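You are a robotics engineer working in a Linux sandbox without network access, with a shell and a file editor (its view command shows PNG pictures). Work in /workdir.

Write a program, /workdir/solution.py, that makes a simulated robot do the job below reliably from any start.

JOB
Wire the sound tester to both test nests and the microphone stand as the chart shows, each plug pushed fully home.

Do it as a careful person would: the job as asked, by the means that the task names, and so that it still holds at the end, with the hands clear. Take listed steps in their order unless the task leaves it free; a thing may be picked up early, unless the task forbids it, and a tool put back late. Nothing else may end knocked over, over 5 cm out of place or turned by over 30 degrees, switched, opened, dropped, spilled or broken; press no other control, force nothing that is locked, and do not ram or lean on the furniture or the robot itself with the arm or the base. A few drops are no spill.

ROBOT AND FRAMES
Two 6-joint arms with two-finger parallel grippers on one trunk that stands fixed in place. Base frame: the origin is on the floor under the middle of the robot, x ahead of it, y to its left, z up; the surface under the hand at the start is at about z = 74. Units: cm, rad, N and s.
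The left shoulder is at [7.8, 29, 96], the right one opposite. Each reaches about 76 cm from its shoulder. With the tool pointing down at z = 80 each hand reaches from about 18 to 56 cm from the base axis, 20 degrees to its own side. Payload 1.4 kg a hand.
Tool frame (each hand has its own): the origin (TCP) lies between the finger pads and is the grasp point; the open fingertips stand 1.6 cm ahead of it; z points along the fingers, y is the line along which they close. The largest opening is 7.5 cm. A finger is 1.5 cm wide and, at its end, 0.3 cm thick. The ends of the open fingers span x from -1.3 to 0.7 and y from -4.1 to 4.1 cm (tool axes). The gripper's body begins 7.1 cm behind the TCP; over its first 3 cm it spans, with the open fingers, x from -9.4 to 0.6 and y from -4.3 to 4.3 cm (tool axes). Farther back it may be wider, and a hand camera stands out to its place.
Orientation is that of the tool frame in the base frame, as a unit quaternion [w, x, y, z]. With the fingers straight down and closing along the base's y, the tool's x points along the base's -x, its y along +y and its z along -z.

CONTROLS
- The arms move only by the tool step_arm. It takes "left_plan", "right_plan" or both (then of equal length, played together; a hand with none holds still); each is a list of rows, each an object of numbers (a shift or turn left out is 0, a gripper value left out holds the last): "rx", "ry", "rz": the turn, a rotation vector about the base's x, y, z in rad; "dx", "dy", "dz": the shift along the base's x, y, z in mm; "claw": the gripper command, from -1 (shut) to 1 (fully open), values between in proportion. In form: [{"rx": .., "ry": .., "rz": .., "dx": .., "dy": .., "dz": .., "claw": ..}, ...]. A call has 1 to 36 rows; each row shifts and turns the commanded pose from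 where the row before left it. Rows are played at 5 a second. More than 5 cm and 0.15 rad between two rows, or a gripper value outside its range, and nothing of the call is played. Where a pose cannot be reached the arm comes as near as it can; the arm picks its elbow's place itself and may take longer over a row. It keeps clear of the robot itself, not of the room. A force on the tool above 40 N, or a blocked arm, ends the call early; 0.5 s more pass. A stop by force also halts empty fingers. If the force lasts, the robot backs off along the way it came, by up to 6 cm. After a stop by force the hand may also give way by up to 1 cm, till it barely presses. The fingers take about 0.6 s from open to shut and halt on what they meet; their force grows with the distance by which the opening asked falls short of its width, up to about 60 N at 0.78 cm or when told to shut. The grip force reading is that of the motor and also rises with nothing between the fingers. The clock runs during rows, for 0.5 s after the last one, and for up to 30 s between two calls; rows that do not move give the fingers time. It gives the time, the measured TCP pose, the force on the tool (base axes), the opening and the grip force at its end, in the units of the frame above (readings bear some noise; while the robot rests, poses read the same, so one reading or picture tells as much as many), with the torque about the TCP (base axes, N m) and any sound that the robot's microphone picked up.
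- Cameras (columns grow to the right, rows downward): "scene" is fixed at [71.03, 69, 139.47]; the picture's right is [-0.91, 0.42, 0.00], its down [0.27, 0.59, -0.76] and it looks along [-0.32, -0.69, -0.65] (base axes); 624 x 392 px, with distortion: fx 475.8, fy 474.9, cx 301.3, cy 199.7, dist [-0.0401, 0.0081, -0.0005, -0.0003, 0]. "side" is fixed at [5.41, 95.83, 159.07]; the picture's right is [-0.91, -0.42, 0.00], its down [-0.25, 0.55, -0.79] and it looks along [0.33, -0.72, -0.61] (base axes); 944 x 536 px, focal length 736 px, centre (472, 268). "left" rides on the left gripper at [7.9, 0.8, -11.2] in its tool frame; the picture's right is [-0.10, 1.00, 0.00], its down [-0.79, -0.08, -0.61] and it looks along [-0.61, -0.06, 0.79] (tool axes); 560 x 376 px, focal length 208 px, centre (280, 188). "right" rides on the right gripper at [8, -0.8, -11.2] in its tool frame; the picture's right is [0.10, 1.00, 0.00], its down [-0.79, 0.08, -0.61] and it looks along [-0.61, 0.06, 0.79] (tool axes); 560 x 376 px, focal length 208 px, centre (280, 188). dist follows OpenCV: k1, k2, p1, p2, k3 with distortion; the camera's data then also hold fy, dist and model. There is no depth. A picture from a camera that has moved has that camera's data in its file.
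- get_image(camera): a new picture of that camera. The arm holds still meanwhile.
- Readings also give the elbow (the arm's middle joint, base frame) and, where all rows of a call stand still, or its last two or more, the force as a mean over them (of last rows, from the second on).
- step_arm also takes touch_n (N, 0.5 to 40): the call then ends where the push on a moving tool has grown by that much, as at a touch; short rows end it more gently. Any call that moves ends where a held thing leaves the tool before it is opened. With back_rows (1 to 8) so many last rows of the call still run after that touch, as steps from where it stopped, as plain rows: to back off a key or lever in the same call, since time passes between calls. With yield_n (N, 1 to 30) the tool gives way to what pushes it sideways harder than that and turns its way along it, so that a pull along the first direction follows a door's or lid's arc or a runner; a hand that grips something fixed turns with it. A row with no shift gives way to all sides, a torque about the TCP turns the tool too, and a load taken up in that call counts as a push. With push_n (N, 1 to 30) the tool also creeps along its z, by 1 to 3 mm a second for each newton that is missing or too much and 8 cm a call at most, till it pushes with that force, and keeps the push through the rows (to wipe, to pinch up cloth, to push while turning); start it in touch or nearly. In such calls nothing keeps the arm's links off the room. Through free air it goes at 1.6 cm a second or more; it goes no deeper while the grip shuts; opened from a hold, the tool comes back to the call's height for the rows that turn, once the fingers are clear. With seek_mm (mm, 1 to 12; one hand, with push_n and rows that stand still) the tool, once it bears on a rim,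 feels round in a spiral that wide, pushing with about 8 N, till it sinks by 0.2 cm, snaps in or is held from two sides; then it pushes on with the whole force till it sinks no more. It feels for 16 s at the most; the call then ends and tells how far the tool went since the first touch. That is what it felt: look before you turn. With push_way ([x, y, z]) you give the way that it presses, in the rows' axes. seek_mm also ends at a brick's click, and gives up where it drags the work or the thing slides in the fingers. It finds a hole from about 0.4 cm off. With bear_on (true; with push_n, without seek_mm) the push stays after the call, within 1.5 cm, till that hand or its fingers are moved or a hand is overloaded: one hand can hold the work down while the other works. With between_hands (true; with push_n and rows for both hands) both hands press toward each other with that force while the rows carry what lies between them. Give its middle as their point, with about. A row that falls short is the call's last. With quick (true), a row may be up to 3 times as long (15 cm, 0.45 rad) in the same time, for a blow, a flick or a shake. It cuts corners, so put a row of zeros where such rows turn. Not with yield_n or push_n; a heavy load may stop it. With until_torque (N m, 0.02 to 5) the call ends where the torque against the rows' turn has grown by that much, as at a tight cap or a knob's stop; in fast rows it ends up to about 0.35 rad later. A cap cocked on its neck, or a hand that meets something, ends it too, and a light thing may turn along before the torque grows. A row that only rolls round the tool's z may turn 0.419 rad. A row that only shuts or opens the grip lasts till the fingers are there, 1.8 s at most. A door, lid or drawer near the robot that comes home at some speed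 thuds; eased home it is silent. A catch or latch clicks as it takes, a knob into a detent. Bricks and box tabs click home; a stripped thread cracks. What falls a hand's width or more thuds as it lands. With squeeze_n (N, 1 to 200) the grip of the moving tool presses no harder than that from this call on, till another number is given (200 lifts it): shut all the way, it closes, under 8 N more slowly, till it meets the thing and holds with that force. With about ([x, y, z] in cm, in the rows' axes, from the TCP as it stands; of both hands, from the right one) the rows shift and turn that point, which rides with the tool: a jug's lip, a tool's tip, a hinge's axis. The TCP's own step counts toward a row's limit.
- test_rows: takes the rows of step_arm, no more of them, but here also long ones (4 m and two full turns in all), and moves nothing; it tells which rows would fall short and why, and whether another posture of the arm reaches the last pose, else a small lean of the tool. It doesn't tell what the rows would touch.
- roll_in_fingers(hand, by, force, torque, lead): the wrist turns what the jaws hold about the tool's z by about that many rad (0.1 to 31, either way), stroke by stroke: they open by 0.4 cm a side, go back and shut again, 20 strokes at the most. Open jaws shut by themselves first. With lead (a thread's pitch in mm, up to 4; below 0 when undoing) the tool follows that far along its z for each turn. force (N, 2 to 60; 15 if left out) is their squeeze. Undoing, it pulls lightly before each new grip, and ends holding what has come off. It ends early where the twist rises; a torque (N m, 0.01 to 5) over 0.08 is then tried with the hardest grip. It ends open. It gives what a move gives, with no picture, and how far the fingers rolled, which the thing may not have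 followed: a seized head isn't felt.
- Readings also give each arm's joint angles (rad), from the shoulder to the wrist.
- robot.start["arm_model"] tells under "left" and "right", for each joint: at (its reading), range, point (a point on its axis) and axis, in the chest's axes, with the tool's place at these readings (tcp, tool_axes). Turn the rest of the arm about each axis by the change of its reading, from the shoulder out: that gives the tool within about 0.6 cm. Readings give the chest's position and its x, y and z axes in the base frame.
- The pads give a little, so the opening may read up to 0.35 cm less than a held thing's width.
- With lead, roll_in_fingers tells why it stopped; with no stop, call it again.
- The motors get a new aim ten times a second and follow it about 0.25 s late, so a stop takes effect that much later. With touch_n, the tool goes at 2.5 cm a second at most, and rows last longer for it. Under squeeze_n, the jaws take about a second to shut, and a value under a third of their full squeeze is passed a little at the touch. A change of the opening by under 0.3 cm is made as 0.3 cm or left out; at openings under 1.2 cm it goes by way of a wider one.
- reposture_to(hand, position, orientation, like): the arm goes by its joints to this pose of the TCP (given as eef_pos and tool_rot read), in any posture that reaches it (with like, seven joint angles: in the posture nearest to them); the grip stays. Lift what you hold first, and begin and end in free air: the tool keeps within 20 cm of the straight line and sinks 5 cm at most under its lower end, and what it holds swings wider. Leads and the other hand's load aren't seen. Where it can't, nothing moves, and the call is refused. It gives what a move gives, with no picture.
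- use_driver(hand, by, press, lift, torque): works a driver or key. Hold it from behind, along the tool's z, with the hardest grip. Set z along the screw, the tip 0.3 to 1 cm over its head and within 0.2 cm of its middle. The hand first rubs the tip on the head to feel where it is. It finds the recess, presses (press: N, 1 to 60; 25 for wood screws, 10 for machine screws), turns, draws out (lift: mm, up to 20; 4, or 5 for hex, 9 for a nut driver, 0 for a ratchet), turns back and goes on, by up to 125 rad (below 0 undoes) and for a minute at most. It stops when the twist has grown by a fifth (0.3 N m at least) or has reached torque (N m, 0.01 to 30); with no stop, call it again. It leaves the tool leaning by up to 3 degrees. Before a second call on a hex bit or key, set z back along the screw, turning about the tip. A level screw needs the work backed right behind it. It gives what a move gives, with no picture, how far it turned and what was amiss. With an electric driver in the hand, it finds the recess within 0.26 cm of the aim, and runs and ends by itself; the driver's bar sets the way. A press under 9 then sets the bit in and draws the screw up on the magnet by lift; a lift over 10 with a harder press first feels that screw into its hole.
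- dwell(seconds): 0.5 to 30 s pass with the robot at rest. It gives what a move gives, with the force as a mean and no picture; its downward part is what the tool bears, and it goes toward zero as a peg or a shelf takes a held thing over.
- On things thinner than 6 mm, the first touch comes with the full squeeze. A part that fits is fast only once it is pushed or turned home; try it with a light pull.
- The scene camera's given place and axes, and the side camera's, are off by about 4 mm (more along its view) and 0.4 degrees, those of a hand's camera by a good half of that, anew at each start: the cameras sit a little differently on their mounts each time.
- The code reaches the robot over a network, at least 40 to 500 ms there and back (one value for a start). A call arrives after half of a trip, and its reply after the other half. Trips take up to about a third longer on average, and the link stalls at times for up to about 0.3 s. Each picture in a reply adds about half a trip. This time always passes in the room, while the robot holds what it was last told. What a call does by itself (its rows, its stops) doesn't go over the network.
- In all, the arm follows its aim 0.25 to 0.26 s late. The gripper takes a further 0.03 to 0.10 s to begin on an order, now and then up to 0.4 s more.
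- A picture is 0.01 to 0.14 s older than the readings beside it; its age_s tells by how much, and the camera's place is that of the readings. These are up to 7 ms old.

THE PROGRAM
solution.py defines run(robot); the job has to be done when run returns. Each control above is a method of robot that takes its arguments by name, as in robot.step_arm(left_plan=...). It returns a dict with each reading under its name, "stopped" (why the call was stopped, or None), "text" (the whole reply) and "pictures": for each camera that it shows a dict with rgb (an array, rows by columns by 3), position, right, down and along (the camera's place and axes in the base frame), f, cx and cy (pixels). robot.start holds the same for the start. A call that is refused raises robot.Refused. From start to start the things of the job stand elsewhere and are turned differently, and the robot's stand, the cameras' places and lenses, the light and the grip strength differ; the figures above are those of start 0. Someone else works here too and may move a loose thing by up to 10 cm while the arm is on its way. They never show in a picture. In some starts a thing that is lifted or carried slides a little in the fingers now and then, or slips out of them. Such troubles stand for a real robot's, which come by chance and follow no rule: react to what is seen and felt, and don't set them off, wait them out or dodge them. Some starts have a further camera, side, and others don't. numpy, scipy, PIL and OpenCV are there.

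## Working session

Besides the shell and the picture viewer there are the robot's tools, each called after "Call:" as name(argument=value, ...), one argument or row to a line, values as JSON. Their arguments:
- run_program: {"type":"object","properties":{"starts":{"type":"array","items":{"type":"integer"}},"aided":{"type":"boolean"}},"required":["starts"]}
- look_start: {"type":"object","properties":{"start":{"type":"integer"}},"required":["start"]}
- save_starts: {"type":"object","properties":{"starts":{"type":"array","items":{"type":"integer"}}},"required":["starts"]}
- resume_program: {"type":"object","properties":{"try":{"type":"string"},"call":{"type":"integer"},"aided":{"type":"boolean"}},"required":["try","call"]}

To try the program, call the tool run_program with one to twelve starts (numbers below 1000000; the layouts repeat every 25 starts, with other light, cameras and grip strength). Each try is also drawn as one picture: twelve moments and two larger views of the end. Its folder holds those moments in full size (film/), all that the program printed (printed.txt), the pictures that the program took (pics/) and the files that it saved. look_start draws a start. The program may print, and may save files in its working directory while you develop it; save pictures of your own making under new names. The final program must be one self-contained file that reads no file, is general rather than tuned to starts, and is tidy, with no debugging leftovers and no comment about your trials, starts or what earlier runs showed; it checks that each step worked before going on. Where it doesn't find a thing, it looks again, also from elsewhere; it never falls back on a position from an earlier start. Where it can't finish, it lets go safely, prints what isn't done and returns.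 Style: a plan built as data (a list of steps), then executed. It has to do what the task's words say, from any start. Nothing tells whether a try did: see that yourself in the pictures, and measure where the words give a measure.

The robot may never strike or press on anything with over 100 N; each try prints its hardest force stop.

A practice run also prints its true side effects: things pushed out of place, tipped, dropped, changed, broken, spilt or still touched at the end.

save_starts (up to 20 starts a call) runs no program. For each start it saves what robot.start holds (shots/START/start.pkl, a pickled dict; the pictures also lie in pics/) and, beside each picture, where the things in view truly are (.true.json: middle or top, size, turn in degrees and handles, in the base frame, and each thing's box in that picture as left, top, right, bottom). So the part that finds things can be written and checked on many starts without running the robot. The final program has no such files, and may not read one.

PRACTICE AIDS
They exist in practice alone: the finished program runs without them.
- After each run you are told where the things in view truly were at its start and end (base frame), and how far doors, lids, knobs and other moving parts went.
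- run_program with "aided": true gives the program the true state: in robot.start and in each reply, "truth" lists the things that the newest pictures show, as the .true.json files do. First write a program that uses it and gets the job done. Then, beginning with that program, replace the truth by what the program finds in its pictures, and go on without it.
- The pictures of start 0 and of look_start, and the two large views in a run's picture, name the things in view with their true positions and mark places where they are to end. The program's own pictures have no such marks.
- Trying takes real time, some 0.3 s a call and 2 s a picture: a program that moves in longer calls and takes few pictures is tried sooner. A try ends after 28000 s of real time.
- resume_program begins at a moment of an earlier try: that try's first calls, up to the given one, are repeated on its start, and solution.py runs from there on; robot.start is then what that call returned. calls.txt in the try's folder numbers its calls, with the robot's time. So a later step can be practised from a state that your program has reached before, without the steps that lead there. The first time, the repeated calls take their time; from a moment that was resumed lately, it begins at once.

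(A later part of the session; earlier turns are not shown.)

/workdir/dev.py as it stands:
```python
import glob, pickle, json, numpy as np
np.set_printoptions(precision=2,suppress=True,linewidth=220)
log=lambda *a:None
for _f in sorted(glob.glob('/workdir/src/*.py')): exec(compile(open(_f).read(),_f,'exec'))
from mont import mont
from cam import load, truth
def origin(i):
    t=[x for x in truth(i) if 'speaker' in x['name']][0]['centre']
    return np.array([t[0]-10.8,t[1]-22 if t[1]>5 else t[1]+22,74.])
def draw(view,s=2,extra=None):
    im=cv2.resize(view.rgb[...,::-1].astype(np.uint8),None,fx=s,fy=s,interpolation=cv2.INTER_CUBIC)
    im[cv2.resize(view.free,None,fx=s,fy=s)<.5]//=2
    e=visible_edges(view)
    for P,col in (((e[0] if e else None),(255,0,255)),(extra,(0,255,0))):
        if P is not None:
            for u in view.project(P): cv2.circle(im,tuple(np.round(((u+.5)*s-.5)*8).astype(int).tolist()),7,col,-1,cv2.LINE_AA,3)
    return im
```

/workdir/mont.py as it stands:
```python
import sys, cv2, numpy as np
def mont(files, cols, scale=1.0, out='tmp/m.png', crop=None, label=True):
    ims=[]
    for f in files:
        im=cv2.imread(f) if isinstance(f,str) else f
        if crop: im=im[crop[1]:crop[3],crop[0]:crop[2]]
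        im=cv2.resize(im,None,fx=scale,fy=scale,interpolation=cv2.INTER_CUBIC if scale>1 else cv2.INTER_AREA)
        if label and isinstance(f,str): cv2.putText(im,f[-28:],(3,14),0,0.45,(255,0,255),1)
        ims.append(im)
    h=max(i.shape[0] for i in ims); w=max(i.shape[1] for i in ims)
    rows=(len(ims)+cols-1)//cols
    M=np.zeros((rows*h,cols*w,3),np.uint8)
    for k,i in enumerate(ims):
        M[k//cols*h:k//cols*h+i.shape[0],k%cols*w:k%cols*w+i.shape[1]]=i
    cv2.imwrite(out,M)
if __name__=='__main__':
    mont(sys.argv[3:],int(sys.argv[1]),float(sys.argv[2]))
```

```bash
cd /workdir && cat src/60_job.py; cat exp/dbg.py
```

```text
# ---------------------------------------------------------------- the job

LOOKOUTS = [(-19, 14, 21), (-19, -20, 21), (-14, -3, 17), (-24, -3, 18), (-16, 28, 19), (-16, -35, 19)]


class Job(Rig):
    def __init__(self, robot):
        super().__init__(robot)
        self.leads = [Lead(sockets) for sockets in CHART]
        self.views = []  # of the bench as it is now
        self.busy = None  # the arm that is down among the leads
        self.fixed_cameras = [name for name in robot.start["pictures"] if name not in HANDS]

    # ------------------------------------------------------------ getting about

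    def travel(self, arm, p, R, opening=OPEN):
        """Take a hand to a pose over the top of everything, after clearing the other out of its way."""
        other = self.arms[arm.side > 0]
        if arm.side * (min(p[1], arm.pose[0][1], key=lambda y: arm.side * y) - other.pose[0][1]) < 30:
            self.park(other)
        now, axes = arm.pose
        floor = ground_height(now) + 14
        self.move(arm, *[(now + UP * (floor - now[2]), axes)] * int(now[2] < floor - 2),
                  *[(p + UP * (14 - p[2]), R)] * int(p[2] < 12), (p, R), opening=opening)

    def park(self, arm):
        p = arm.from_base(np.array([24.0, arm.side * 38, BENCH + 24]))
        now, axes = arm.pose
        if np.linalg.norm(now - p) > 3:
            self.move(arm, (now + UP * max(14 - now[2], 0), axes), (p, tool_axes(arm.errors[9] + arm.side * 0.3, 0)))

    def arms_near(self, point):
        return sorted(self.arms, key=lambda arm: abs(wrap(arm.bearing(point) - arm.errors[9])))

    def look_from(self, place, pitches=(-0.1, 0.1, 0.3), arm=None):
        p = np.array(place, float)
        arm = arm or self.arms_near(p)[0]
        poses = [(p, tool_axes(0, pitch)) for pitch in pitches]
        self.travel(arm, *next((pose for pose in poses if arm.reaches(pose)), poses[-1]))
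        return self.look(arm)

    # ------------------------------------------------------------ finding things

    def locate_station(self):
        pictures = self.robot.start["pictures"]
        for arm in self.arms:
            arm.fit_mount(pictures[arm.name])
        for reach in (None, 24, 36):
            if reach:
                for arm in self.arms:
                    self.move(arm, (np.array([reach, arm.side * (60 - reach), BENCH + 24]), tool_axes(0, 0.2)))
                pictures = {name: self.picture(name) for name in pictures}
            views = [View(pictures[name]) for name in self.fixed_cameras]
            views += [arm.own_view(pictures[arm.name]) for arm in self.arms]
            base = next((base for base in map(find_station, views) if base is not None), None)
            if base is not None:
                self.views = []
                for arm in self.arms:
                    arm.errors[6:] = base
                    self.views.append(arm.own_view(pictures[arm.name]))
                    arm.locate(self.views[-1])
                self.follow_leads([plug for view in self.views for plug in find_plugs(view)])
                return True
        return False

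    def calibrate(self, arm):
        """Learn the arm's errors from a view of the station with the hand held as for plugging."""
        y = (arm.from_base(np.array([45.0, arm.side * 18, 0]))[1] - 3 + arm.side * 14) / 2
        self.travel(arm, np.array([-9, y, 16.0]), tool_axes(0, 1.0), opening=7.5)
        arm.fit_mount(self.picture(arm.name))
        return self.look(arm).quality > 0.58 or self.look_from((-14, y, 17), (0.5,), arm).quality > 0.58

    def follow_leads(self, plugs, colours=()):
        """Update the leads of each colour that is seen in full, and of these colours anyway; gives the former."""
        whole = set()
        for colour in PLUG_RADIUS:
            leads = [lead for lead in self.leads if lead.colour == colour]
            shares = share_out(leads, distinct(plug for plug in plugs if plug.colour == colour)[:6])
            if all(plug and plug.score > SURE for share in shares for plug in share):
                whole.add(colour)
            if colour in whole or colour in colours:
                for lead, share in zip(leads, shares):
                    lead.loose = [new or old and replace(old, score=0.0) for old, new in zip(lead.loose, share)]
        return whole

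    def survey(self, *wanted):
        """Look over the bench, from more and more places, till the loose ends of the wanted leads are found."""
        colours, plugs, self.views = {lead.colour for lead in wanted}, [], []
        for place in sorted(LOOKOUTS[:2], key=lambda place: abs(place[1] - wanted[0].place[1])) + LOOKOUTS[2:]:
            self.views.append(self.look_from(place))
            plugs += find_plugs(self.views[-1])
            if colours <= self.follow_leads(plugs):
                break
        else:
            self.follow_leads(plugs, colours)
        log('  survey', len(self.views), [round(v.quality, 2) for v in self.views], check_leads(self))  #D

    def inspect(self, lead, end):
        """Look at a lying plug from both sides, as a stiff cable may hold its rear up."""
        plug = lead.loose[end]
        above = np.r_[plug.middle[:2], 12.0]
        arm = self.arms_near(above)[0]
        places = [np.minimum(above + [2, 0, 0] + aside * plug.aside, [-13, 99, 99]) for aside in (-10, 10)]
        places.sort(key=lambda place: np.linalg.norm(place - arm.pose[0]))
        views = [self.look_from(place, arm=arm) for place in places]
        sightings = [sighting(view, plug) for view in views]
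        if all(sightings):
            lead.loose[end] = in_depth(views, sightings)
        self.views += views
        log('   inspect', [round(v.quality, 2) for v in views], [bool(s) for s in sightings], check_plug(lead.loose[end]))  #D

    def check_seated(self, lead):
        """Look at the sockets of a lead, and count an end as loose again if its socket is empty."""
        for socket in list(lead.seated):
            log('  final', socket, self.look_from(socket_place(socket) * [0, 1, 0] + [-12, 0, 13], (0.7,)).quality, SPY.pic)  #D

    # ------------------------------------------------------------ handling plugs

    @property
    def seated(self):
        return [socket for lead in self.leads for socket in lead.seated]

    def touch_down(self, arm, p, R, opening):
        """Feel for the bench with the fingertips, then rise to the pose if that is higher."""
        low = p - max(p[2] + (FINGER[:2] @ R[2]).min() - 0.1, 0) * UP
        self.move(arm, (p + 1.3 * UP, R), speed=2, within=0.15, opening=opening)
        self.press(arm, [(low + height * UP, R) for height in (0.9, 0.6, 0.3, 0.0, -0.25)], [0, 0, 0, 1, 3])
        log('    contact', arm.pose[0] - low, SPY.last[arm.name + '_force'], 'rise %.2f open %.2f' % (p[2] - low[2], arm.opening))  #D
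        if np.linalg.norm(arm.pose[0] - p) > 0.9:
            raise Setback("the fingers can't get down to the plug")
        if p[2] > arm.pose[0][2] + 0.35:
            self.move(arm, (p - 0.1 * UP, R), speed=0.3, free=False)
        else:
            self.press(arm, [arm.pose], [1])

    def pick(self, arm, grip, lead, end):
        """Take an end of a lead from where it lies, and lift it."""
        p, R = grip.pose(lead.loose[end])
        self.travel(arm, p + 5 * UP, R)
        self.busy = arm
        plug = sighting(self.look(arm), lead.loose[end])
        if not plug or not grip.fits(arm, plug, self.seated, 0.01):
            raise Setback("the plug isn't where it was")
        lead.loose[end] = plug
        log('    above', check_plug(plug), 'crowd %.2f' % crowding(self.views, plug))  #D
        room = 1.1 if crowding(self.views, plug) < 0.08 else 0.4
        self.touch_down(arm, *grip.pose(plug), 2 * PLUG_RADIUS[plug.colour] + room)
        self.take_hold(arm, in_fingers(plug, *arm.pose))
        p, R = arm.pose
        self.move(arm, (p + 7 * UP, R), speed=1.5)
        arm.check_hold()

    def put_down(self, arm, spot):
        """Lay the held plug on a spot, and rise."""
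        x, y, _ = -spot.way * np.sign(arm.held.way[0])
        R = tool_axes(np.arctan2(y, x), 0)
        p = spot.middle - R @ arm.held.middle
        p[2] = max(FINGER[0, 2], arm.held.tip[2] + 0.3, arm.held.at(-4)[2] + 0.3) + 0.2
        self.move(arm, (p + 5 * UP, R), (p + UP, R), speed=2)
        self.press(arm, [(p + height * UP, R) for height in (0.5, 0.0)], [0, 0])
        self.let_go(arm)
        self.move(arm, (p + 7 * UP, R), speed=2, free=False)

    def arms_for(self, socket):
        """The arms that can work at a socket, the nearer first."""
        near, far = self.arms_near(socket_place(socket))
        work = Socket(self, far, socket)
        return [near, far] if abs(wrap(work.bearing - far.errors[9])) < 0.68 and work.in_reach() else [near]

    def spot_for(self, lead, plug, arm, pin_ahead, next_arm):
        """Where an arm can lay down a plug so that the next can take it from straight above; None if nowhere."""
        return next((spot for spot in free_spots(self.views, lead, plug)[:2000]
                     if Grip(0, pin_ahead).fits(arm, spot, self.seated)
                     and Grip(0).fits(next_arm, spot, self.seated, 0.25)), None)

    def ways_to_fetch(self, lead, socket):
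        """The ways to take up a loose end of the lead for the socket, the best first."""
        arms, side = self.arms_for(socket), np.sign(socket_place(socket)[1] - lead.place[1])

        def cost(way):
            earlier = [old for old in lead.tried if np.linalg.norm(old.place - way.place) < 1.5]
            return (6 * max(crowding(self.views, lead.loose[way.end]), 0.1) - 0.03 * side * way.place[1]
                    + abs(way.grip.pitch + 0.05) + 0.4 * (way.arm is not arms[0]) + 2 * (not way.onward)
                    + way.grip.pin_ahead + sum(1 + 4 * ((old.arm, old.grip) == (way.arm, way.grip)) for old in earlier))

        return sorted((Fetch(end, arm, grip, plug.middle, arm in arms and not grip.pin_ahead and grip.pitch < 0.4)
                       for (end, plug), arm, grip in itertools.product(enumerate(lead.loose), self.arms, GRIPS)
                       if plug and plug.score > 0 and grip.fits(arm, plug, self.seated, 0.1)), key=cost)

    def advance(self, lead):
        """Get one more end of the lead home, or at least to a better place; False if none can be taken up."""
        self.survey(lead)
        y = np.mean([plug.middle[1] for plug in lead.loose if plug] or lead.place[1])
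        socket = min(set(lead.sockets) - set(lead.seated), key=lambda name: abs(socket_place(name)[1] - y))
        log('== %s t=%.0f' % (socket, SPY.time), 'crowd', np.array([crowding(self.views, p) for p in lead.loose if p]))  #D
        for way in self.ways_to_fetch(lead, socket)[:8]:
            spot = self.spot_for(lead, lead.loose[way.end], way.arm, way.grip.pin_ahead, self.arms_for(socket)[0])
            if way.onward or spot:
                break
        else:
            return False
        lead.tried.append(way)
        self.inspect(lead, way.end)
        log('   roll' if way.onward else '   relocate', way.arm.name, '%.1f' % way.grip.pitch, way.grip.pin_ahead, check_plug(lead.loose[way.end]), *(['->', spot.nose, spot.way] if spot and not way.onward else []))  #D
        self.refuge = spot or lead.loose[way.end]
        self.pick(way.arm, way.grip, lead, way.end)
        lead.loose[way.end] = self.refuge
        if way.onward and way.arm.held.middle[2] < 1.5:
            Socket(self, way.arm, socket).plug_in()
            lead.seated.append(socket)
            del lead.loose[way.end]
        else:
            self.put_down(way.arm, self.refuge)
        return True

    def lay_out_anew(self, lead):
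        """Unplug a lead whose other end is out of sight or reach, hoist it clear, and lay it on the open bench."""
        socket = lead.seated[0]
        arm = self.arms_for(socket)[0]
        y = np.clip(arm.from_base(np.array([30.0, arm.side * 18, 0]))[1], -20, 14)
        radius = PLUG_RADIUS[lead.colour]
        self.refuge = Plug(lead.colour, np.array([-24, y + arm.side * 12, radius]), heading(np.pi - arm.side * 0.8), 1.0)
        log('== unplug', socket)  #D
        self.travel(arm, socket_place(socket) + [-14, 0, 9], tool_axes(0, 0.5))
        self.busy = arm
        Socket(self, arm, socket).pull_out()
        lead.seated, lead.loose = [], [self.refuge, None]
        hanging = tool_axes(0, 0.9)
        self.move(arm, (socket_place(socket) + [-6, 0, 36], hanging), (np.array([-22, y - arm.side * 8, 40]), hanging), speed=2)
        self.put_down(arm, self.refuge)

    def recover(self):
        """Lay down what a hand still holds, rise, and bring each command back in step with its arm."""
        def rise():
            p, R = arm.pose
            self.move(arm, (p + UP * max(ground_height(p, 4.0) + 8 - p[2], 0), R), speed=1, free=False)

        def lay_down():
            if arm.holds():
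                rise()
                self.move(arm, (np.r_[min(arm.pose[0][0], -12), arm.pose[0][1], 11], arm.pose[1]), speed=2)
                self.put_down(arm, self.refuge)

        for arm in self.arms:
            for action in [lay_down, partial(self.let_go, arm), rise] * (arm is self.busy) + [partial(self.settle, arm)]:
                try:
                    action()
                except (Setback, self.robot.Refused) as trouble:
                    print(f"{arm.name} arm: {trouble}")

    def join(self, lead):
        """Bring both ends of a lead home."""
        self.check_seated(lead)
        for attempt in range(6):
            if not lead.loose:
                break
            self.busy = None
            try:
                if not self.advance(lead):
                    if attempt or not lead.seated:
                        break
                    self.lay_out_anew(lead)
            except Setback as trouble:
                print(f"{lead.colour} lead: {trouble}")
                log('   SETBACK', trouble)  #D
                self.recover()
        return not lead.loose


def run(robot):
    robot = spy(robot)  #D
    job = Job(robot)
    if not job.locate_station():
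        print("Not done: the tester wasn't found.")
        return
    for arm in job.arms:
        job.calibrate(arm)
    job.survey(*job.leads)
    for _ in range(2):
        for lead in job.leads:
            if not job.join(lead):
                print("Not done:", lead.sockets)
    for arm in job.arms:
        job.park(arm)
    finish(job)  #D


import pickle, time
np.set_printoptions(precision=2,suppress=True,linewidth=220)
LOG=open('out.txt','w')
def log(*a): print(*a,file=LOG,flush=True)
SPY=None
def things(r):
    t=r.get('truth',[]); return t['things'] if isinstance(t,dict) else t
class Spy:
    def __init__(s,robot):
        s.r=robot; s.start=robot.start; s.Refused=robot.Refused; s.n=0; s.truth=things(robot.start); s.time=0; s.last=robot.start; s.keep=[]; s.calls=[]
        sp=[x for x in s.truth if 'speaker' in x['name']]
        s.o=np.array([sp[0]['centre'][0]-10.8,sp[0]['centre'][1]-22 if sp[0]['centre'][1]>5 else sp[0]['centre'][1]+22,74.]) if sp else None
    def __getattr__(s,k):
        def f(**kw):
            r=getattr(s.r,k)(**kw); s.n+=1
            if r.get('stopped'): log('STOP',s.n,r['stopped'][:110])
            s.calls.append((s.n,k,kw,{a:b for a,b in r.items() if a not in ('pictures','truth','text')}))
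            if s.n%20==0: pickle.dump(s.calls,open('calls.pkl','wb'))
            for l in r['text'].split('\n'):
                if 'stops so far' in l: continue
                if not l.startswith(('left','right','chest','time')) and k!='get_image': log('     TEXT',s.n,l[:200])
                elif 'heard' in l: log('     TEXT',s.n,k,l[:200])
            if k=='get_image': s.truth=things(r); s.pic=s.n
            else: s.last=r; s.time=r['time']
            return r
        return f
def spy(robot):
    global SPY
    SPY=Spy(robot); look=Rig.look
    def spied(self,arm,loaded=False):
        v=SPY.view=look(self,arm,loaded); SPY.keep.append(dict(n=SPY.n,arm=arm.name,p=v.p,R=v.R,q=v.quality,opening=arm.opening,mount=arm.mount,pose=arm.pose,truth=SPY.truth,o=SPY.o,errors=arm.errors,joints=arm.q))
        if len(SPY.keep)%10==0: pickle.dump(SPY.keep,open('keep.pkl','wb'))
        return v
    Rig.look=spied
    return SPY
def true_near(colour,point):
    T=[dict(x,c=np.array(x['centre'])-SPY.o) for x in SPY.truth if x['name']==colour+' plug'] if SPY.o is not None else []
    return min(T,key=lambda x:np.linalg.norm(x['c']-point),default=None)
def centre(p): return p.at((PIN_LENGTH[p.colour]-4)/2)
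def check_plug(p):
    yaw=np.degrees(np.arctan2(-p.way[1],-p.way[0])); t=true_near(p.colour,centre(p))
    s='#%d %s(%.1f,%.1f,%d)%.2f'%(SPY.pic,p.colour[0],*p.nose[:2],yaw,p.score)
    if t: s+=' err %s %d tilt %d'%(centre(p)-t['c'],(yaw-t['yaw']-90+90)%180-90,t['tilt'])+' est %.1f'%(90-np.degrees(p.dip))
    return s
def check_leads(job):
    return '#%d '%SPY.pic+' | '.join(l.colour[0]+' '+' '.join('-' if p is None else '(%.0f,%.0f,%d)%.1f'%(*p.nose[:2],np.degrees(np.arctan2(-p.way[1],-p.way[0])),p.score) for p in l.loose) for l in job.leads if l.loose)
def check_held(ins,view):
    p,R=ins.arm.pose_in(view); est=ins.held.moved(p,R); t=true_near(est.colour,centre(est))
    s='#%d sh %.2f e%.0f op %.2f rd %s F %s rot %s'%(SPY.pic,ins.shift,ins.corners[-1].max(),ins.arm.opening,ins.offset(),(ins.axes@SPY.last[ins.arm.name+'_force']).round(),(ins.axes@np.degrees(turn_between(ins.R,R))).round(1))
    if t: s+=' | true-est %s tilt %d'%(ins.axes@(t['c']-centre(est)),t['tilt'])
    return s
def in_hand(job,arm,held,name,edge=None,gap=0):
    v=SPY.view; p,R=arm.pose_in(v); t=true_near(held.colour,centre(held.moved(p,R))); true=held
    if t:
        flat=unit(np.cross(UP,R[:,1])); flat*=np.sign(flat@R[:,0]); a=np.radians(t['tilt'])
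        way=R.T@(np.sin(a)*flat-np.cos(a)*UP)
        if name=='after': way=held.way
        way=unit(way*[1,0,1]); c=R.T@(t['c']-p); c[1]=0
        true=Plug(held.colour,c-way*(PIN_LENGTH[held.colour]-4)/2,way)
    log('     %s #%d q%.2f %s beta %.1f (%.1f) mid %s (%s) op %.2f'%(name,SPY.pic,v.quality,held.colour[0],-np.degrees(true.dip),-np.degrees(held.dip),true.middle[::2],held.middle[::2],arm.opening),*(['edge',(R.T@(edge-p))[::2],'F',(R.T@SPY.last[arm.name+'_force']).round(),'gap %.2f'%gap] if edge is not None else []))
def finish(job):
    pickle.dump(SPY.calls,open('calls.pkl','wb'))
    pickle.dump(SPY.keep,open('keep.pkl','wb')); job.picture('scene')
    log('END t=%.0f'%SPY.time,[(l.sockets,len(l.seated)) for l in job.leads if l.loose])
    if SPY.o is not None: log(*['%s%s t%d'%(x['name'][0],np.array(x['centre'])-SPY.o,x['tilt']) for x in SPY.truth if 'plug' in x['name']])
```

```bash
cd /workdir && ls; ls runs 2>/dev/null | tail -5; cat att.py v.py blk.py pk.py a21.py a26.py
```

```text
__pycache__
a1.py
a10.py
a11.py
a12.py
a13.py
a14.py
a15.py
a16.py
a17.py
a18.py
a19.py
a2.py
a20.py
a21.py
a22.py
a23.py
a24.py
a25.py
a26.py
a27.py
a3.py
a4.py
a5.py
a6.py
a7.py
a8.py
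a9.py
att.py
blk.py
cam.py
dev.py
exp
ins.py
kin.py
mk.sh
mont.py
pics
pk.py
rolls.py
runs
shots
solution.py
src
src_011
src_013
start0
tmp
v.py
015_start13
015_start15
015_start21
015_start23
015_start24
"att.py run [starts|-] [all]: one line for each attempt that wasn't clean"
import glob,re,sys,math
for d in sorted(glob.glob('runs/*%s_start*'%sys.argv[1]),key=lambda d:int(d.split('start')[1])):
    st=d.split('start')[1]
    if len(sys.argv)>2 and sys.argv[2]!='-' and st not in sys.argv[2].split(','): continue
    clean=0
    for b in open(d+'/out.txt').read().split('== ')[1:]:
        L=b.split('\n'); name=L[0].split(' t=')[0].replace('tester','T').replace('nest ','N').replace('AUDIO','A').replace('POWER','P').replace(' ','')
        s=''
        for x in L:
            m=re.match(r' +(roll|relocate) (\w)\w+ (\S+) (\w+) #(\d+) \w\((.*?)\)',x)
            if m:
                s+='%s%s%s%s #%s (%s)'%('REL '*(m.group(1)!='roll'),m.group(2),m.group(3).replace('0.0',''),'P'*(m.group(4)=='True'),m.group(5),m.group(6)); t=re.search(r'est (\d+)',x); s+=' t'+t.group(1) if t else ''
                if '->' in x:
                    v=[float(v) for v in re.findall(r'-?[\d.]+',x.split('->')[1])]; s+='>(%.0f,%.0f,%.0f)'%(v[0],v[1],math.degrees(math.atan2(-v[4],-v[3])))
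            m=re.match(r' +above.*crowd (\S+)',x)
            if m and float(m.group(1))>.08: s+=' cr'+m.group(1)
            m=re.match(r' +contact \[(.*?)\]',x)
            if m: v=[float(v) for v in m.group(1).split()]; s+=' c%.1f'%v[2]+('/%.1f'%math.hypot(*v[:2]))*(math.hypot(*v[:2])>.45)
            m=re.match(r' +shut (\S+)',x)
            if m: s+=' o'+m.group(1)
            m=re.match(r' +pressed.*beta (\S+).*gap (\S+)',x)
            if m: s+=' b%.0fg%.1f'%(float(m.group(1)),float(m.group(2)))
        T=re.findall(r'sh (\S+) e(\d+)(?:.*true-est \[(.*?)\] tilt (\d+))?',b)
        pk=b.count('peck'); ok='snapped True' in b; f=re.findall(r'snapped \w+ (\d+)',b)
        if len(T)>1: s+=' |sh%s e%s'%T[1][:2]+(' x%s t%s'%(T[1][2].split()[0],T[1][3]) if T[1][2] else '')+' pk%d'%pk+(' F'+f[0] if f else '')
        ev=[re.sub(r'stopped in row|the force on the tool passed its limit at|\(the readings.*|the plug |the fingers ','',x.strip())[:44] for x in L if 'SETBACK' in x or x.startswith('STOP') or ('TEXT' in x and 'snap' not in x and 'stopped' not in x)]
        if ok and pk<4 and not ev and len(sys.argv)<4 and int(f[0])<25: clean+=1; continue
        print(st,name,s,'OK' if ok else '',';'.join(ev[:3]).replace('SETBACK','!'))
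    print(st,'clean',clean)
"view pictures: v.py cols scale [cx0,y0,x1,y1] run:start:n[,n..] ...   (picture at or before call n; suffix + for the first after)"
import sys,glob,os
from mont import *
def pics(d):
    F=sorted((int(os.path.basename(f).split('_')[0]),f) for f in glob.glob(d+'/pics/*.png')); F=[f for k,f in F if k]
    N=[int(l.split()[0]) for l in open(d+'/calls.txt') if 'get_image' in l]
    return list(zip(N,F))
if __name__=='__main__':
  fs=[]; a=sys.argv[3:]; crop=None
  if a[0].startswith('c'): crop=tuple(map(int,a[0][1:].split(','))); a=a[1:]
  for x in a:
    run,st,ns=x.split(':'); P=pics(sorted(glob.glob('runs/*%s_start%s'%(run,st)))[-1])
    for n in ns.split(','):
        k,f=[p for p in P if p[0]>int(n[:-1])][0] if n[-1]=='+' else [p for p in P if p[0]<=int(n)][-1]
        im=cv2.imread(f)
        if crop: im=im[crop[1]:crop[3],crop[0]:crop[2]].copy()
        cv2.putText(im,'%s:%d %s'%(st,k,f.split('_')[-1][0]),(3,13),0,.45,(255,0,255),1); fs.append(im)
  mont(fs,int(sys.argv[1]),float(sys.argv[2]))
"blk.py run start socket-prefix [occurrence] [maxlines]"
import sys,glob,re
d=sorted(glob.glob('runs/*%s_start%s'%tuple(sys.argv[1:3])))[-1]
B=[b for b in open(d+'/out.txt').read().split('\n== ') if b.lstrip('= ').startswith(sys.argv[3])]
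for b in ([B[int(i)] for i in sys.argv[4].split(',')] if len(sys.argv)>4 else B):
    L=[re.sub(r'np.float64\((.*?)\)',r'\1',re.sub(' +',' ',l)).replace('[ ','[').replace(' ]',']')[:170] for l in b.split('\n') if 'stops so far' not in l]
    print('\n'.join(L[:int(sys.argv[5]) if len(sys.argv)>5 else 60]))
"pk.py run start:n ... pecks of the attempt holding picture n"
import glob,re,sys
for a in sys.argv[2:]:
    st,n=a.split(':'); d=glob.glob('runs/*%s_start%s'%(sys.argv[1],st))[0]
    b=[b for b in open(d+'/out.txt').read().split('== ') if '#%s '%n in b][0]; print(a,b.split('\n')[0][:20])
    s=''
    for l in b.split('\n'):
        m=re.match(r' +F( 6|10) q(\S+) seen \[(.*?)\] #(\d+).*?(?:true-est \[(.*?)\] tilt (\d+))?$',l)
        if m: print('  ',pk,m.group(1),'q'+m.group(2),'#'+m.group(4),'seen',*m.group(3).split(),'| t-e',*(m.group(5) or '').split(),m.group(6))
        m=re.match(r' +peck (\S+)',l)
        if m: pk=m.group(1)
        m=re.match(r' +push (\d+) \[(.*?)\]',l)
        if m: s+=' %s:%s'%(m.group(1),m.group(2).split()[2])
        if 'heard' in l: s+=' SNAP'
    print('  ',s)
import glob,re,sys,numpy as np
np.set_printoptions(precision=2,suppress=True,linewidth=200)
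def fl(s): return [float(v) for v in s.split()]
R=[]
for d in sorted(glob.glob('runs/*%s_start*'%sys.argv[1])):
    for b in open(d+'/out.txt').read().split('== ')[1:]:
        name=b.split(' t=')[0]; S=[]
        for m in re.finditer(r'(before|pressed|after) #(\d+) q(\S+) (\w) beta (\S+) \((\S+)\) mid \[(.*?)\] \(\[(.*?)\]\) op (\S+)(?: edge \[(.*?)\] F \[(.*?)\] gap (\S+))?',b):
            S.append(dict(k=m.group(1),n=m.group(2),q=float(m.group(3)),c=m.group(4),b=float(m.group(5)),eb=float(m.group(6)),m=fl(m.group(7)),em=fl(m.group(8)),e=fl(m.group(10) or ''),F=fl(m.group(11) or ''),g=float(m.group(12) or 0)))
        T=re.findall(r'sh (\S+) e(\d+)(?:.*true-est \[(.*?)\] tilt (\d+))?',b)
        P=[s for s in S if s['k']=='pressed']
        if P: R.append(dict(d=d.split('start')[1],name=name,S=S,b0=S[0],p=P[-1],x=fl(T[1][2])[0] if len(T)>1 and T[1][2] else np.nan,sh=float(T[1][0]) if len(T)>1 else np.nan,pk=b.count('peck'),np=len(P)))
if __name__=='__main__':
  for r in sorted(R,key=lambda r:(r['p']['c'],r['p']['b'])):
    a,p=r['b0'],r['p']
    print('%s:%s %s b%.0f>%.0f m%.1f,%.2f(%.2f)>%.1f,%.2f E%.1f,%.2f g%.2f x%.2f p%d n%d'%(r['d'],p['n'],p['c'],a['b'],p['b'],*a['m'],a['em'][1],*p['m'],*p['e'],p['g'],r['x'],r['pk'],r['np']))
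"history of seated plugs"
from dev import *
import sys
from collections import Counter
C=Counter()
for d in sorted(glob.glob('runs/%s_start*'%sys.argv[1])):
    K=pickle.load(open(d+'/keep.pkl','rb'))
    for s,(b,y,c) in SOCKETS.items():
        H=[]
        for k in K:
            if k['o'] is None: continue
            for t in k['truth']:
                if t['name']==c+' plug':
                    e=np.array(t['centre'])-k['o']-socket_place(s)-UP*(4-PIN_LENGTH[c])/2
                    if np.linalg.norm(e)<.45 and k['opening']>2:
                        h=(round(e[2],1)+0,t['tilt'])
                        if not H or H[-1][1]!=h: H.append((k['n'],h))
        if H: C[c,H[-1][1][0]]+=1
        if H and (max(h[1][0] for h in H)>.05 or max(h[1][1] for h in H)>3): print(d[5:],s,' '.join('%d:%.1f/%d'%(n,*h) for n,h in H[:7]))
print(sorted(C.items()))
```

View /workdir/start0/pics/000_scene.png

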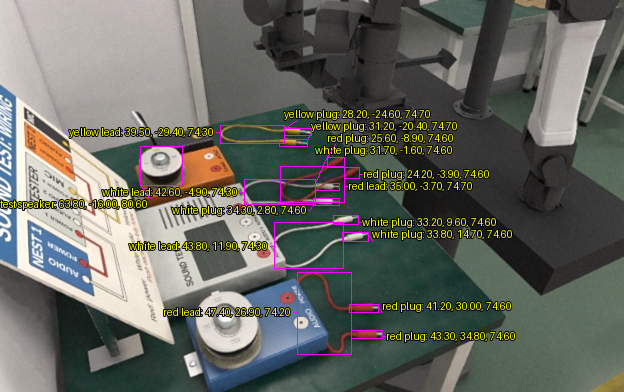

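```bash
cd /workdir && python3 att.py 015 | cut -c1-230; ls runs/015_start0; python3 v.py 2 1.5 015:0:1+,8+ 
```

```text
0 TMIC r #64 (-17.0,-26.3,-7) t88 c-0.0 o1.29 b28g0.1 |sh-0.02 e36 x-0.04 t1 pk1  STOP 101  3 (right hand):  40 N 
0 N2P r #110 (-28.7,-15.4,16) t90 c0.2 o1.07  
0 clean 9
1 clean 10
11 TA2 l #225 (-23.4,0.3,-36) t90 c-0.1 o1.08 b30g-0.0 |sh0.00 e29 x-0.25 t1 pk7 F12 OK 
11 N2A r #337 (-25.3,-5.8,0) t89 c-0.1 o1.08 b27g0.1 |sh0.00 e48 x-0.23 t3 pk4 F15 OK 
11 clean 8
13 TA2 l #233 (-27.3,-4.2,18) t88 c0.2 o1.09 b13g0.6 b16g0.5 b16g0.5 b16g0.5 b17g0.6 b17g0.6  ! won't tilt in the fingers
13 N2A   
13 N2A   
13 unplugTA2  o1.09  TEXT 614 heard: pop
13 TA2 l #629 (-22.5,11.9,58) t90 c-0.2 o1.09 b20g0.2 |sh0.03 e19 x-0.32 t9 pk10  ! the pin doesn't find the hole
13 N2A   
13 clean 10
15 N2A r #261 (-23.2,-4.2,20) t89 c0.0 o1.08 b25g0.1 |sh0.10 e39 x-0.19 t5 pk5 F18 OK 
15 N1P l #463 (-16.7,20.4,32) t93 c-0.1 o1.08 b31g0.1 |sh0.10 e26 x0.15 t2 pk7 F18 OK 
15 TP1 l #594 (-13.9,16.2,36) t90 c-0.1 o1.05 b37g0.1 |sh0.08 e43 x-0.04 t7 pk2 F30  ! doesn't snap in;STOP 644  9 (left hand):  42 N 
15 TP1   
15 TP1   
15 unplugN1P  o1.08  TEXT 709 heard: pop
15 N1P REL lP #732 (-16.7,23.1,-168) t88>(-22,28,-86) c-0.1 o1.05  
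15 N1P REL lP #762 (-19.0,26.7,-147) t87>(-26,28,-86) c-0.0 o1.05  
15 TP1   
15 clean 8
21 TA2 l #216 (-18.8,-0.9,-31) t91 c-0.2 o1.10 b32g0.1 |sh0.00 e16 x0.05 t2 pk4 F15 OK 
21 N1A l #393 (-15.9,8.3,-29) t90 c-0.0 o1.08 b25g0.3 b26g0.1 |sh0.05 e43 x-0.22 t4 pk6 F18 OK 
21 TP1 l #531 (-21.3,24.8,0) t91 c-0.1 o1.08 b15g0.3 b21g0.1 |sh-0.10 e45 x-0.34 t9 pk5  STOP 612  6 (left hand):  41 N ;! doesn't snap in
21 TP1 l #628 (-19.7,19.3,-24) t90 c-0.1 o1.10 b17g0.7 b17g0.7 b31g0.1 |sh-0.05 e48 x-0.17 t1 pk1  STOP 681  4 (left hand):  44 N ;! doesn't snap in
21 clean 8
23 N2P r #115 (-27.4,-22.4,-6) t90 c0.3 o1.06  
23 N2A r #318 (-26.6,-7.8,5) t88 c0.3 o1.05  
23 N1A l #435 (-20.1,9.1,-25) t89 c-0.1 o1.06 b30g0.1 |sh0.13 e43 x0.33 t0 pk4 F12 OK 
23 clean 9
24 TP2 r #119 (-23.1,-4.1,2) t90 c0.5 o1.09  
24 N2P r #140 (-21.0,-17.9,72) t90 c-0.1 o1.09 b16g0.6 b18g0.5 b18g0.7 b18g0.6 b18g0.6 b18g0.6  ! won't tilt in the fingers
24 N2P r #208 (-21.3,-22.8,72) t90 c-0.1 o1.09 b9g0.7 b9g0.7 b9g0.6 b9g0.7 b9g0.7 b10g0.7  ! won't tilt in the fingers
24 TA2 r #417 (-14.8,-4.9,-5) t92 c-0.1 o1.09 b20g0.0 |sh0.18 e28 x-0.17 t9 pk8 F30  ! doesn't snap in
24 N2A r #570 (-14.5,-15.4,69) t90 c0.3 o1.09  
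24 clean 10
calls.pkl
calls.txt
film
film.png
keep.pkl
out.txt
pics
printed.txt
solution.py
```

View /workdir/tmp/m.png

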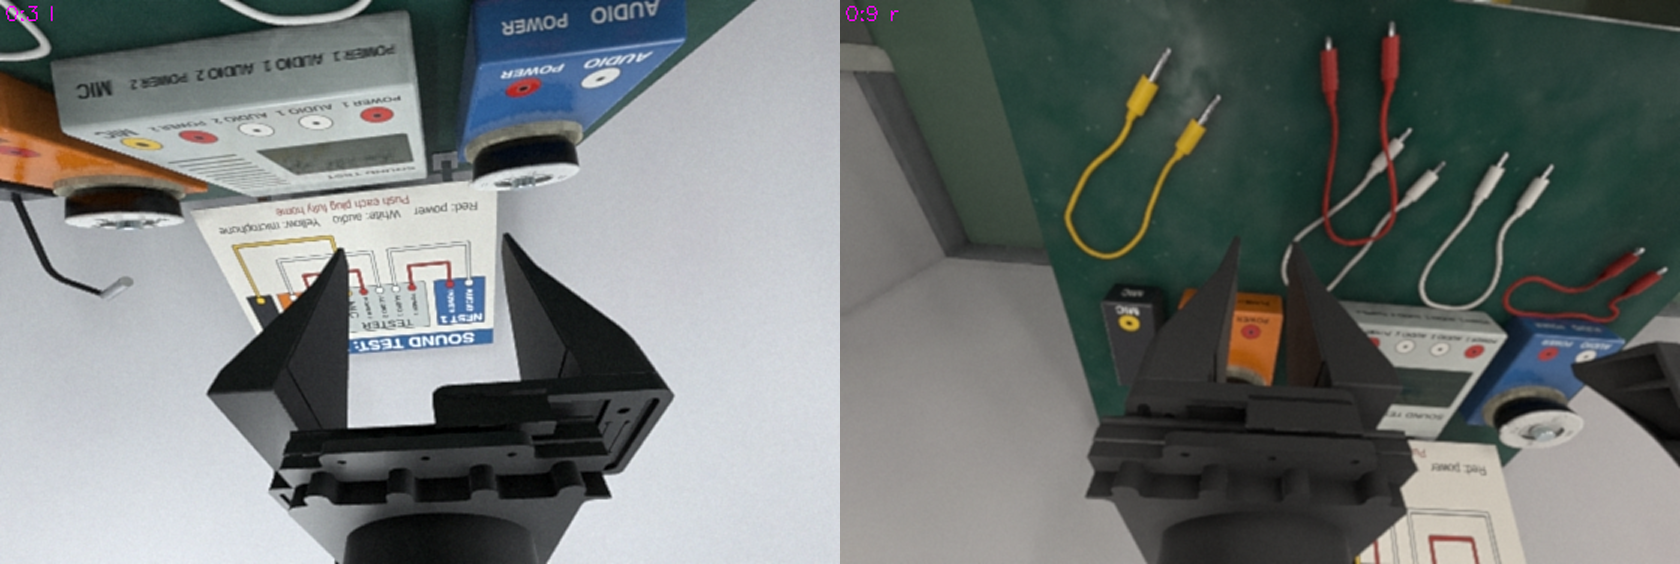

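```bash
cd /workdir && python3 a21.py 014 | cut -c1-90 | awk 'NR%1==0' | head -70; cat a27.py; grep -n "over_edge" -A4 runs/014_start*/solution.py | grep -A4 "def over_edge" | head -8
```

```text
import sys; sys.argv=['','015']
from a21 import *
A=np.array([[r['p']['b'],r['p']['e'][0],r['p']['e'][1],r['b0']['em'][1],r['b0']['b'],r['p']['m'][1],r['sh'],r['p']['c']=='y',r['p']['g']] for r in R if r['p']['e'][1]<.2 and r['p']['g']<.22 and r['sh']==r['sh']])
for y,name in ((A[:,0],'beta'),(A[:,5],'Mz')):
  for cols in ([],[2],[2,3],[2,3,4],[2,3,4,7],[2,3,4,7,8]):
    X=np.c_[np.ones(len(A)),A[:,cols]]; w=np.linalg.lstsq(X,y,rcond=None)[0]; e=y-X@w; print(name,cols,w.round(3),'sd %.2f max %.2f'%(e.std(),abs(e).max()),len(A))Traceback (most recent call last):
  File "/workdir/a21.py", line 16, in <module>
    print('%s:%s %s b%.0f>%.0f m%.1f,%.2f(%.2f)>%.1f,%.2f E%.1f,%.2f g%.2f x%.2f p%d n%d'%(r['d'],p['n'],p['c'],a['b'],p['b'],*a['m'],a['em'][1],*p['m'],*p['e'],p['g'],r['x'],r['pk'],r['np']))
          ~~~~~~~~~~~~~~~~~~~~~~~~~~~~~~~~~~~~~~~~~~~~~~~~~~~~~~~~~~~~~~~~~~~~~~~~~~~~~~~^~~~~~~~~~~~~~~~~~~~~~~~~~~~~~~~~~~~~~~~~~~~~~~~~~~~~~~~~~~~~~~~~~~~~~~~~~~~~~~~~~~~~~~~~~~~~~~~~~~~~~
TypeError: not enough arguments for format string
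```

```bash
cd /workdir && grep -h "pressed" runs/014_start*/out.txt | head -70 | cut -c1-120 | sed 's/  */ /g'; grep -n -i "edge" runs/014_start*/solution.py | sed -n '/FRONT\|tilt_on\|over_edge/p' | head; ls runs | grep 014
```

```text
 pressed #37 q0.88 r beta 31.8 (-0.5) mid [-0.02 0.81] ([-0.03 0.95]) op 1.16 edge [-2.27 -0.21] F [ 4. 2. -6.]
 pressed #105 q0.84 r beta 31.7 (0.1) mid [-0.01 0.87] ([-0.1 0.95]) op 1.16 edge [-2.14 -0.1 ] F [ 3. 2. -6.]
 pressed #155 q0.82 r beta 30.8 (-0.1) mid [-0.04 0.93] ([-0.02 0.96]) op 1.16 edge [-2.38 -0.28] F [ 2. -0. -4.]
 pressed #244 q0.72 y beta 20.2 (0.1) mid [-0.09 0.74] ([-0.18 0.86]) op 1.40 edge [-2.14 0.34] F [ 2. 1. -9.]
 pressed #303 q0.74 y beta 21.7 (7.9) mid [-0.03 0.47] ([-0.15 0.82]) op 1.40 edge [-1.87 0.14] F [ 3. 1. -8.]
 pressed #461 q0.73 y beta 19.2 (16.8) mid [-0.06 0.73] ([-0.03 1.1 ]) op 1.41 edge [-2.1 0.31] F [ 3. -0. -9.]
 pressed #511 q0.66 y beta 19.5 (16.0) mid [0.29 0.65] ([0.23 1.12]) op 1.40 edge [-1.76 0.28] F [ 4. 1. -11.]
 pressed #699 q0.77 y beta 23.9 (0.5) mid [-0.1 0.72] ([-0.09 0.88]) op 1.40 edge [-2.33 0.03] F [ 4. -2. -8.]
 pressed #747 q0.80 w beta 17.4 (0.5) mid [-0.06 0.88] ([-0.07 0.94]) op 1.16 edge [-1.92 0.71] F [ 5. 3. -11.
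 pressed #800 q0.81 w beta 26.9 (-5.8) mid [0.42 1.24] ([0.38 1.31]) op 1.17 edge [-2.04 0.13] F [ 3. 0. -8.]
 pressed #849 q0.76 w beta 43.1 (0.8) mid [-0.27 1.95] ([-0.12 1.64]) op 1.14 edge [-2.28 0.47] F [ 5. -4. -10.
 pressed #897 q0.75 w beta 28.6 (-0.2) mid [-0.26 0.83] ([-0.32 0.98]) op 1.16 edge [-2.62 -0.34] F [ 3. 0. -3.]
 pressed #33 q0.85 r beta 31.9 (-0.3) mid [-0.07 0.81] ([-0.07 0.95]) op 1.17 edge [-2.4 -0.4] F [ 3. -1. -5.]
 pressed #135 q0.84 r beta 31.8 (0.0) mid [0.01 0.88] ([0.03 0.94]) op 1.17 edge [-2.32 -0.34] F [ 5. 0. -6.]
 pressed #229 q0.71 y beta 19.9 (0.0) mid [-0.04 0.39] ([-0.13 0.73]) op 1.41 edge [-2.09 0. ] F [ 4. -1. -8.]
 pressed #331 q0.77 w beta 31.8 (-0.4) mid [0.17 0.89] ([0.23 0.92]) op 1.17 edge [-2.25 -0.33] F [ 4. 4. -7.]
 pressed #381 q0.78 w beta 28.5 (-0.2) mid [0.06 0.72] ([-0.1 1. ]) op 1.17 edge [-2.4 -0.41] F [ 3. -0. -5.]
 pressed #437 q0.68 w beta 28.6 (-1.1) mid [0.27 0.97] ([0.24 0.89]) op 1.17 edge [-2.11 -0.16] F [ 6. 4. -7.]
 pressed #485 q0.73 w beta 27.3 (-0.3) mid [0.01 0.79] ([-0.04 1.02]) op 1.17 edge [-2.45 -0.33] F [ 4. -1. -6.]
 pressed #35 q0.81 r beta 30.7 (-1.1) mid [0.12 1.02] ([0.2 0.97]) op 1.15 edge [-2.17 -0.09] F [ 4. -1. -6.]
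 pressed #84 q0.83 r beta 27.2 (10.9) mid [-0.21 0.64] ([-0.22 0.77]) op 1.15 edge [-2.59 -0.46] F [ 3. 0. -3.]
 pressed #138 q0.81 r beta 29.0 (-0.9) mid [0.03 0.73] ([-0.03 1. ]) op 1.15 edge [-2.35 -0.36] F [ 3. -2. -4.]
 pressed #191 q0.70 r beta 26.5 (0.4) mid [0.04 0.86] ([-0.02 1.03]) op 1.15 edge [-2.46 -0.31] F [ 4. 2. -5.]
 pressed #240 q0.68 y beta 19.5 (-0.0) mid [-0.05 0.49] ([-0.15 0.83]) op 1.40 edge [-2.11 0.12] F [ 6. 0. -7.]
 pressed #293 q0.75 y beta 27.4 (8.6) mid [-0.21 0.6 ] ([-0.23 0.96]) op 1.40 edge [-2.12 0.06] F [ 6. -5. -7.]
 pressed #345 q0.74 w beta 29.0 (-2.4) mid [0.03 0.8 ] ([0.04 0.95]) op 1.15 edge [-2.34 -0.34] F [ 5. 0. -6.]
 pressed #397 q0.76 w beta 30.1 (11.7) mid [-0.22 0.85] ([-0.27 1. ]) op 1.15 edge [-2.55 -0.2 ] F [ 4. 0. -6.]
 pressed #443 q0.68 w beta 32.3 (-0.5) mid [-0.09 0.85] ([-0.13 0.96]) op 1.18 edge [-2.41 -0.42] F [ 5. 0. -6.]
 pressed #498 q0.71 w beta 31.7 (-0.3) mid [0.21 1.37] ([0.22 1.55]) op 1.15 edge [-2.04 0.3 ] F [ 3. -0. -8.]
 pressed #36 q0.84 r beta 32.3 (-0.0) mid [-0.09 1.08] ([-0.13 1.26]) op 1.15 edge [-2.41 -0.15] F [ 4. -0. -5.]
 pressed #87 q0.79 r beta 27.4 (-0.2) mid [0.07 1.19] ([0.1 1.09]) op 1.15 edge [-2.3 0.09] F [ 4. 1. -9.]
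 pressed #139 q0.77 r beta 28.6 (-0.3) mid [0.29 1.13] ([0.29 1.1 ]) op 1.15 edge [-2.1 0.05] F [ 4. 3. -8.]
 pressed #188 q0.77 r beta 28.0 (-0.3) mid [-0. 0.81] ([0.05 1. ]) op 1.15 edge [-2.42 -0.37] F [ 6. -1. -4.]
 pressed #246 q0.68 y beta 20.9 (-0.2) mid [0.06 0.45] ([0.04 0.85]) op 1.39 edge [-1.87 0.14] F [ 3. -0. -7.]
 pressed #334 q0.72 w beta 10.5 (0.0) mid [-0.12 1.08] ([-0.14 1.1 ]) op 1.15 edge [-1.85 1.16] F [ 5. 4. -13.
 pressed #461 q0.72 w beta 31.1 (18.4) mid [-0.01 1.24] ([0.05 1.34]) op 1.15 edge [-2.29 0.07] F [ 5. 2. -9.]
 pressed #563 q0.71 w beta 29.9 (-0.2) mid [0.09 0.97] ([0.03 1.08]) op 1.15 edge [-2.29 -0.16] F [ 5. 2. -6.]
 pressed #628 q0.72 w beta 31.8 (0.4) mid [-0.34 0.71] ([-0.41 1.04]) op 1.15 edge [-2.57 -0.4 ] F [ 4. -2. -6.]
 pressed #40 q0.87 r beta 30.0 (0.0) mid [-0.04 0.89] ([-0.05 0.96]) op 1.16 edge [-2.37 -0.32] F [ 4. -1. -5.]
 pressed #83 q0.81 r beta 29.9 (-0.1) mid [0.08 0.93] ([0.09 1.04]) op 1.16 edge [-2.37 -0.33] F [ 5. -0. -7.]
 pressed #138 q0.80 r beta 32.3 (-0.3) mid [0.08 0.88] ([-0.05 0.99]) op 1.16 edge [-2.33 -0.31] F [ 6. -3. -6.]
 pressed #187 q0.77 r beta 36.3 (12.5) mid [-0.19 1.14] ([-0.28 1.38]) op 1.16 edge [-2.57 -0.5 ] F [ 3. 1. -4.]
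 pressed #233 q0.66 y beta 20.6 (0.0) mid [-0.09 0.61] ([-0.14 0.9 ]) op 1.40 edge [-2.02 0.3 ] F [ 5. -1. -8.]
 pressed #326 q0.73 w beta 32.8 (-0.3) mid [-0. 0.93] ([0.02 1.01]) op 1.16 edge [-2.33 -0.32] F [ 5. 1. -5.]
 pressed #377 q0.79 w beta 26.1 (3.1) mid [-0.03 0.86] ([0.01 0.92]) op 1.16 edge [-2.49 -0.25] F [ 4. -1. -7.]
 pressed #422 q0.73 w beta 32.7 (-0.0) mid [0.07 0.95] ([0.04 1.02]) op 1.16 edge [-2.23 -0.21] F [ 5. 2. -7.]
 pressed #476 q0.68 w beta 25.2 (-0.4) mid [0.2 0.97] ([0.18 1.02]) op 1.16 edge [-2.26 -0.15] F [ 5. -1. -5.]
 pressed #35 q0.82 r beta 31.4 (0.0) mid [-0.11 0.9 ] ([-0.14 0.92]) op 1.15 edge [-2.43 -0.33] F [ 4. 0. -5.]
 pressed #83 q0.80 r beta 39.5 (0.8) mid [-0.58 0.79] ([-0.72 1.26]) op 1.17 edge [-2.66 -0.66] F [ 5. 1. -5.]
 pressed #133 q0.72 r beta 34.0 (0.1) mid [-0.23 0.78] ([-0.28 1.02]) op 1.17 edge [-2.46 -0.48] F [ 3. -1. -6.]
 pressed #216 q0.73 y beta 21.0 (0.4) mid [-0.12 0.57] ([-0.18 0.87]) op 1.40 edge [-2.05 0.25] F [ 4. 0. -10.
 pressed #267 q0.70 y beta 25.6 (8.3) mid [0.04 0.66] ([0. 0.87]) op 1.40 edge [-2.08 0.06] F [ 4. -1. -7.]
 pressed #314 q0.74 w beta 32.8 (1.4) mid [0.34 1.06] ([0.4 1.03]) op 1.15 edge [-2.05 -0.06] F [ 5. 3. -8.]
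 pressed #430 q0.68 w beta 31.2 (0.1) mid [0.05 0.82] ([-0.05 0.94]) op 1.15 edge [-2.36 -0.42] F [ 6. 4. -7.]
 pressed #493 q0.66 w beta 27.5 (-0.2) mid [0.08 0.9 ] ([0.03 0.98]) op 1.15 edge [-2.37 -0.23] F [ 4. 1. -5.]
014_start1
014_start11
014_start12
014_start14
014_start22
014_start3
```

```bash
cd /workdir && for r in 013 014 015; do python3 a26.py $r | cut -c1-150; done
```

```text
013_start10 tester POWER 2 219:0.1/4 344:0.1/2
013_start11 tester POWER 1 75:0.1/3 322:0.1/1
013_start12 nest 1 POWER 75:0.1/3 117:0.1/0 866:0.1/1 916:0.1/2 979:0.1/3
013_start13 tester POWER 1 99:0.1/0 282:0.1/1
013_start14 tester POWER 1 110:0.1/3
013_start15 nest 1 POWER 50:0.0/3 90:0.1/1
013_start15 tester POWER 2 170:0.2/1 358:0.2/3 535:0.2/2
013_start16 tester POWER 1 81:0.1/3
013_start16 tester POWER 2 171:0.1/4 259:0.1/3 302:0.1/2
013_start18 nest 1 AUDIO 423:0.1/0
013_start19 tester POWER 2 166:0.1/2 217:0.1/1
013_start20 tester POWER 1 94:0.1/3 436:0.1/2 485:0.1/3 558:0.1/2 659:0.1/3
013_start20 nest 2 POWER 307:0.1/4
013_start7 tester POWER 2 179:0.1/0
[(('red', np.float64(0.0)), 34), (('red', np.float64(0.1)), 12), (('red', np.float64(0.2)), 1), (('white', np.float64(0.0)), 42), (('white', np.float6
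014_start1 tester POWER 2 218:0.1/3 723:0.1/2
014_start3 tester POWER 2 190:0.1/3 468:0.1/2
[(('red', np.float64(0.0)), 22), (('red', np.float64(0.1)), 2), (('white', np.float64(0.0)), 24), (('yellow', np.float64(0.0)), 11)]
015_start0 nest 1 POWER 461:0.1/0 509:0.1/1
015_start1 tester POWER 1 503:0.1/2
015_start1 tester POWER 2 212:0.0/3 301:0.0/2 503:0.1/2
015_start11 tester POWER 1 624:0.1/3
015_start15 nest 1 POWER 590:0.1/3 650:0.1/1 861:0.1/3
015_start15 tester POWER 1 650:0.4/3 717:0.4/4 747:0.4/3 861:0.4/2
015_start15 tester POWER 2 210:0.1/3 343:0.1/2
015_start21 tester POWER 2 211:0.2/3
015_start21 nest 2 POWER 162:0.1/4 211:0.1/2 339:0.1/1
015_start23 nest 2 POWER 200:0.1/3 252:0.1/1 385:0.1/0
015_start24 tester POWER 1 888:0.1/3
[(('red', np.float64(0.0)), 21), (('red', np.float64(0.1)), 9), (('red', np.float64(0.2)), 1), (('red', np.float64(0.4)), 1), (('white', np.float64(0.
```

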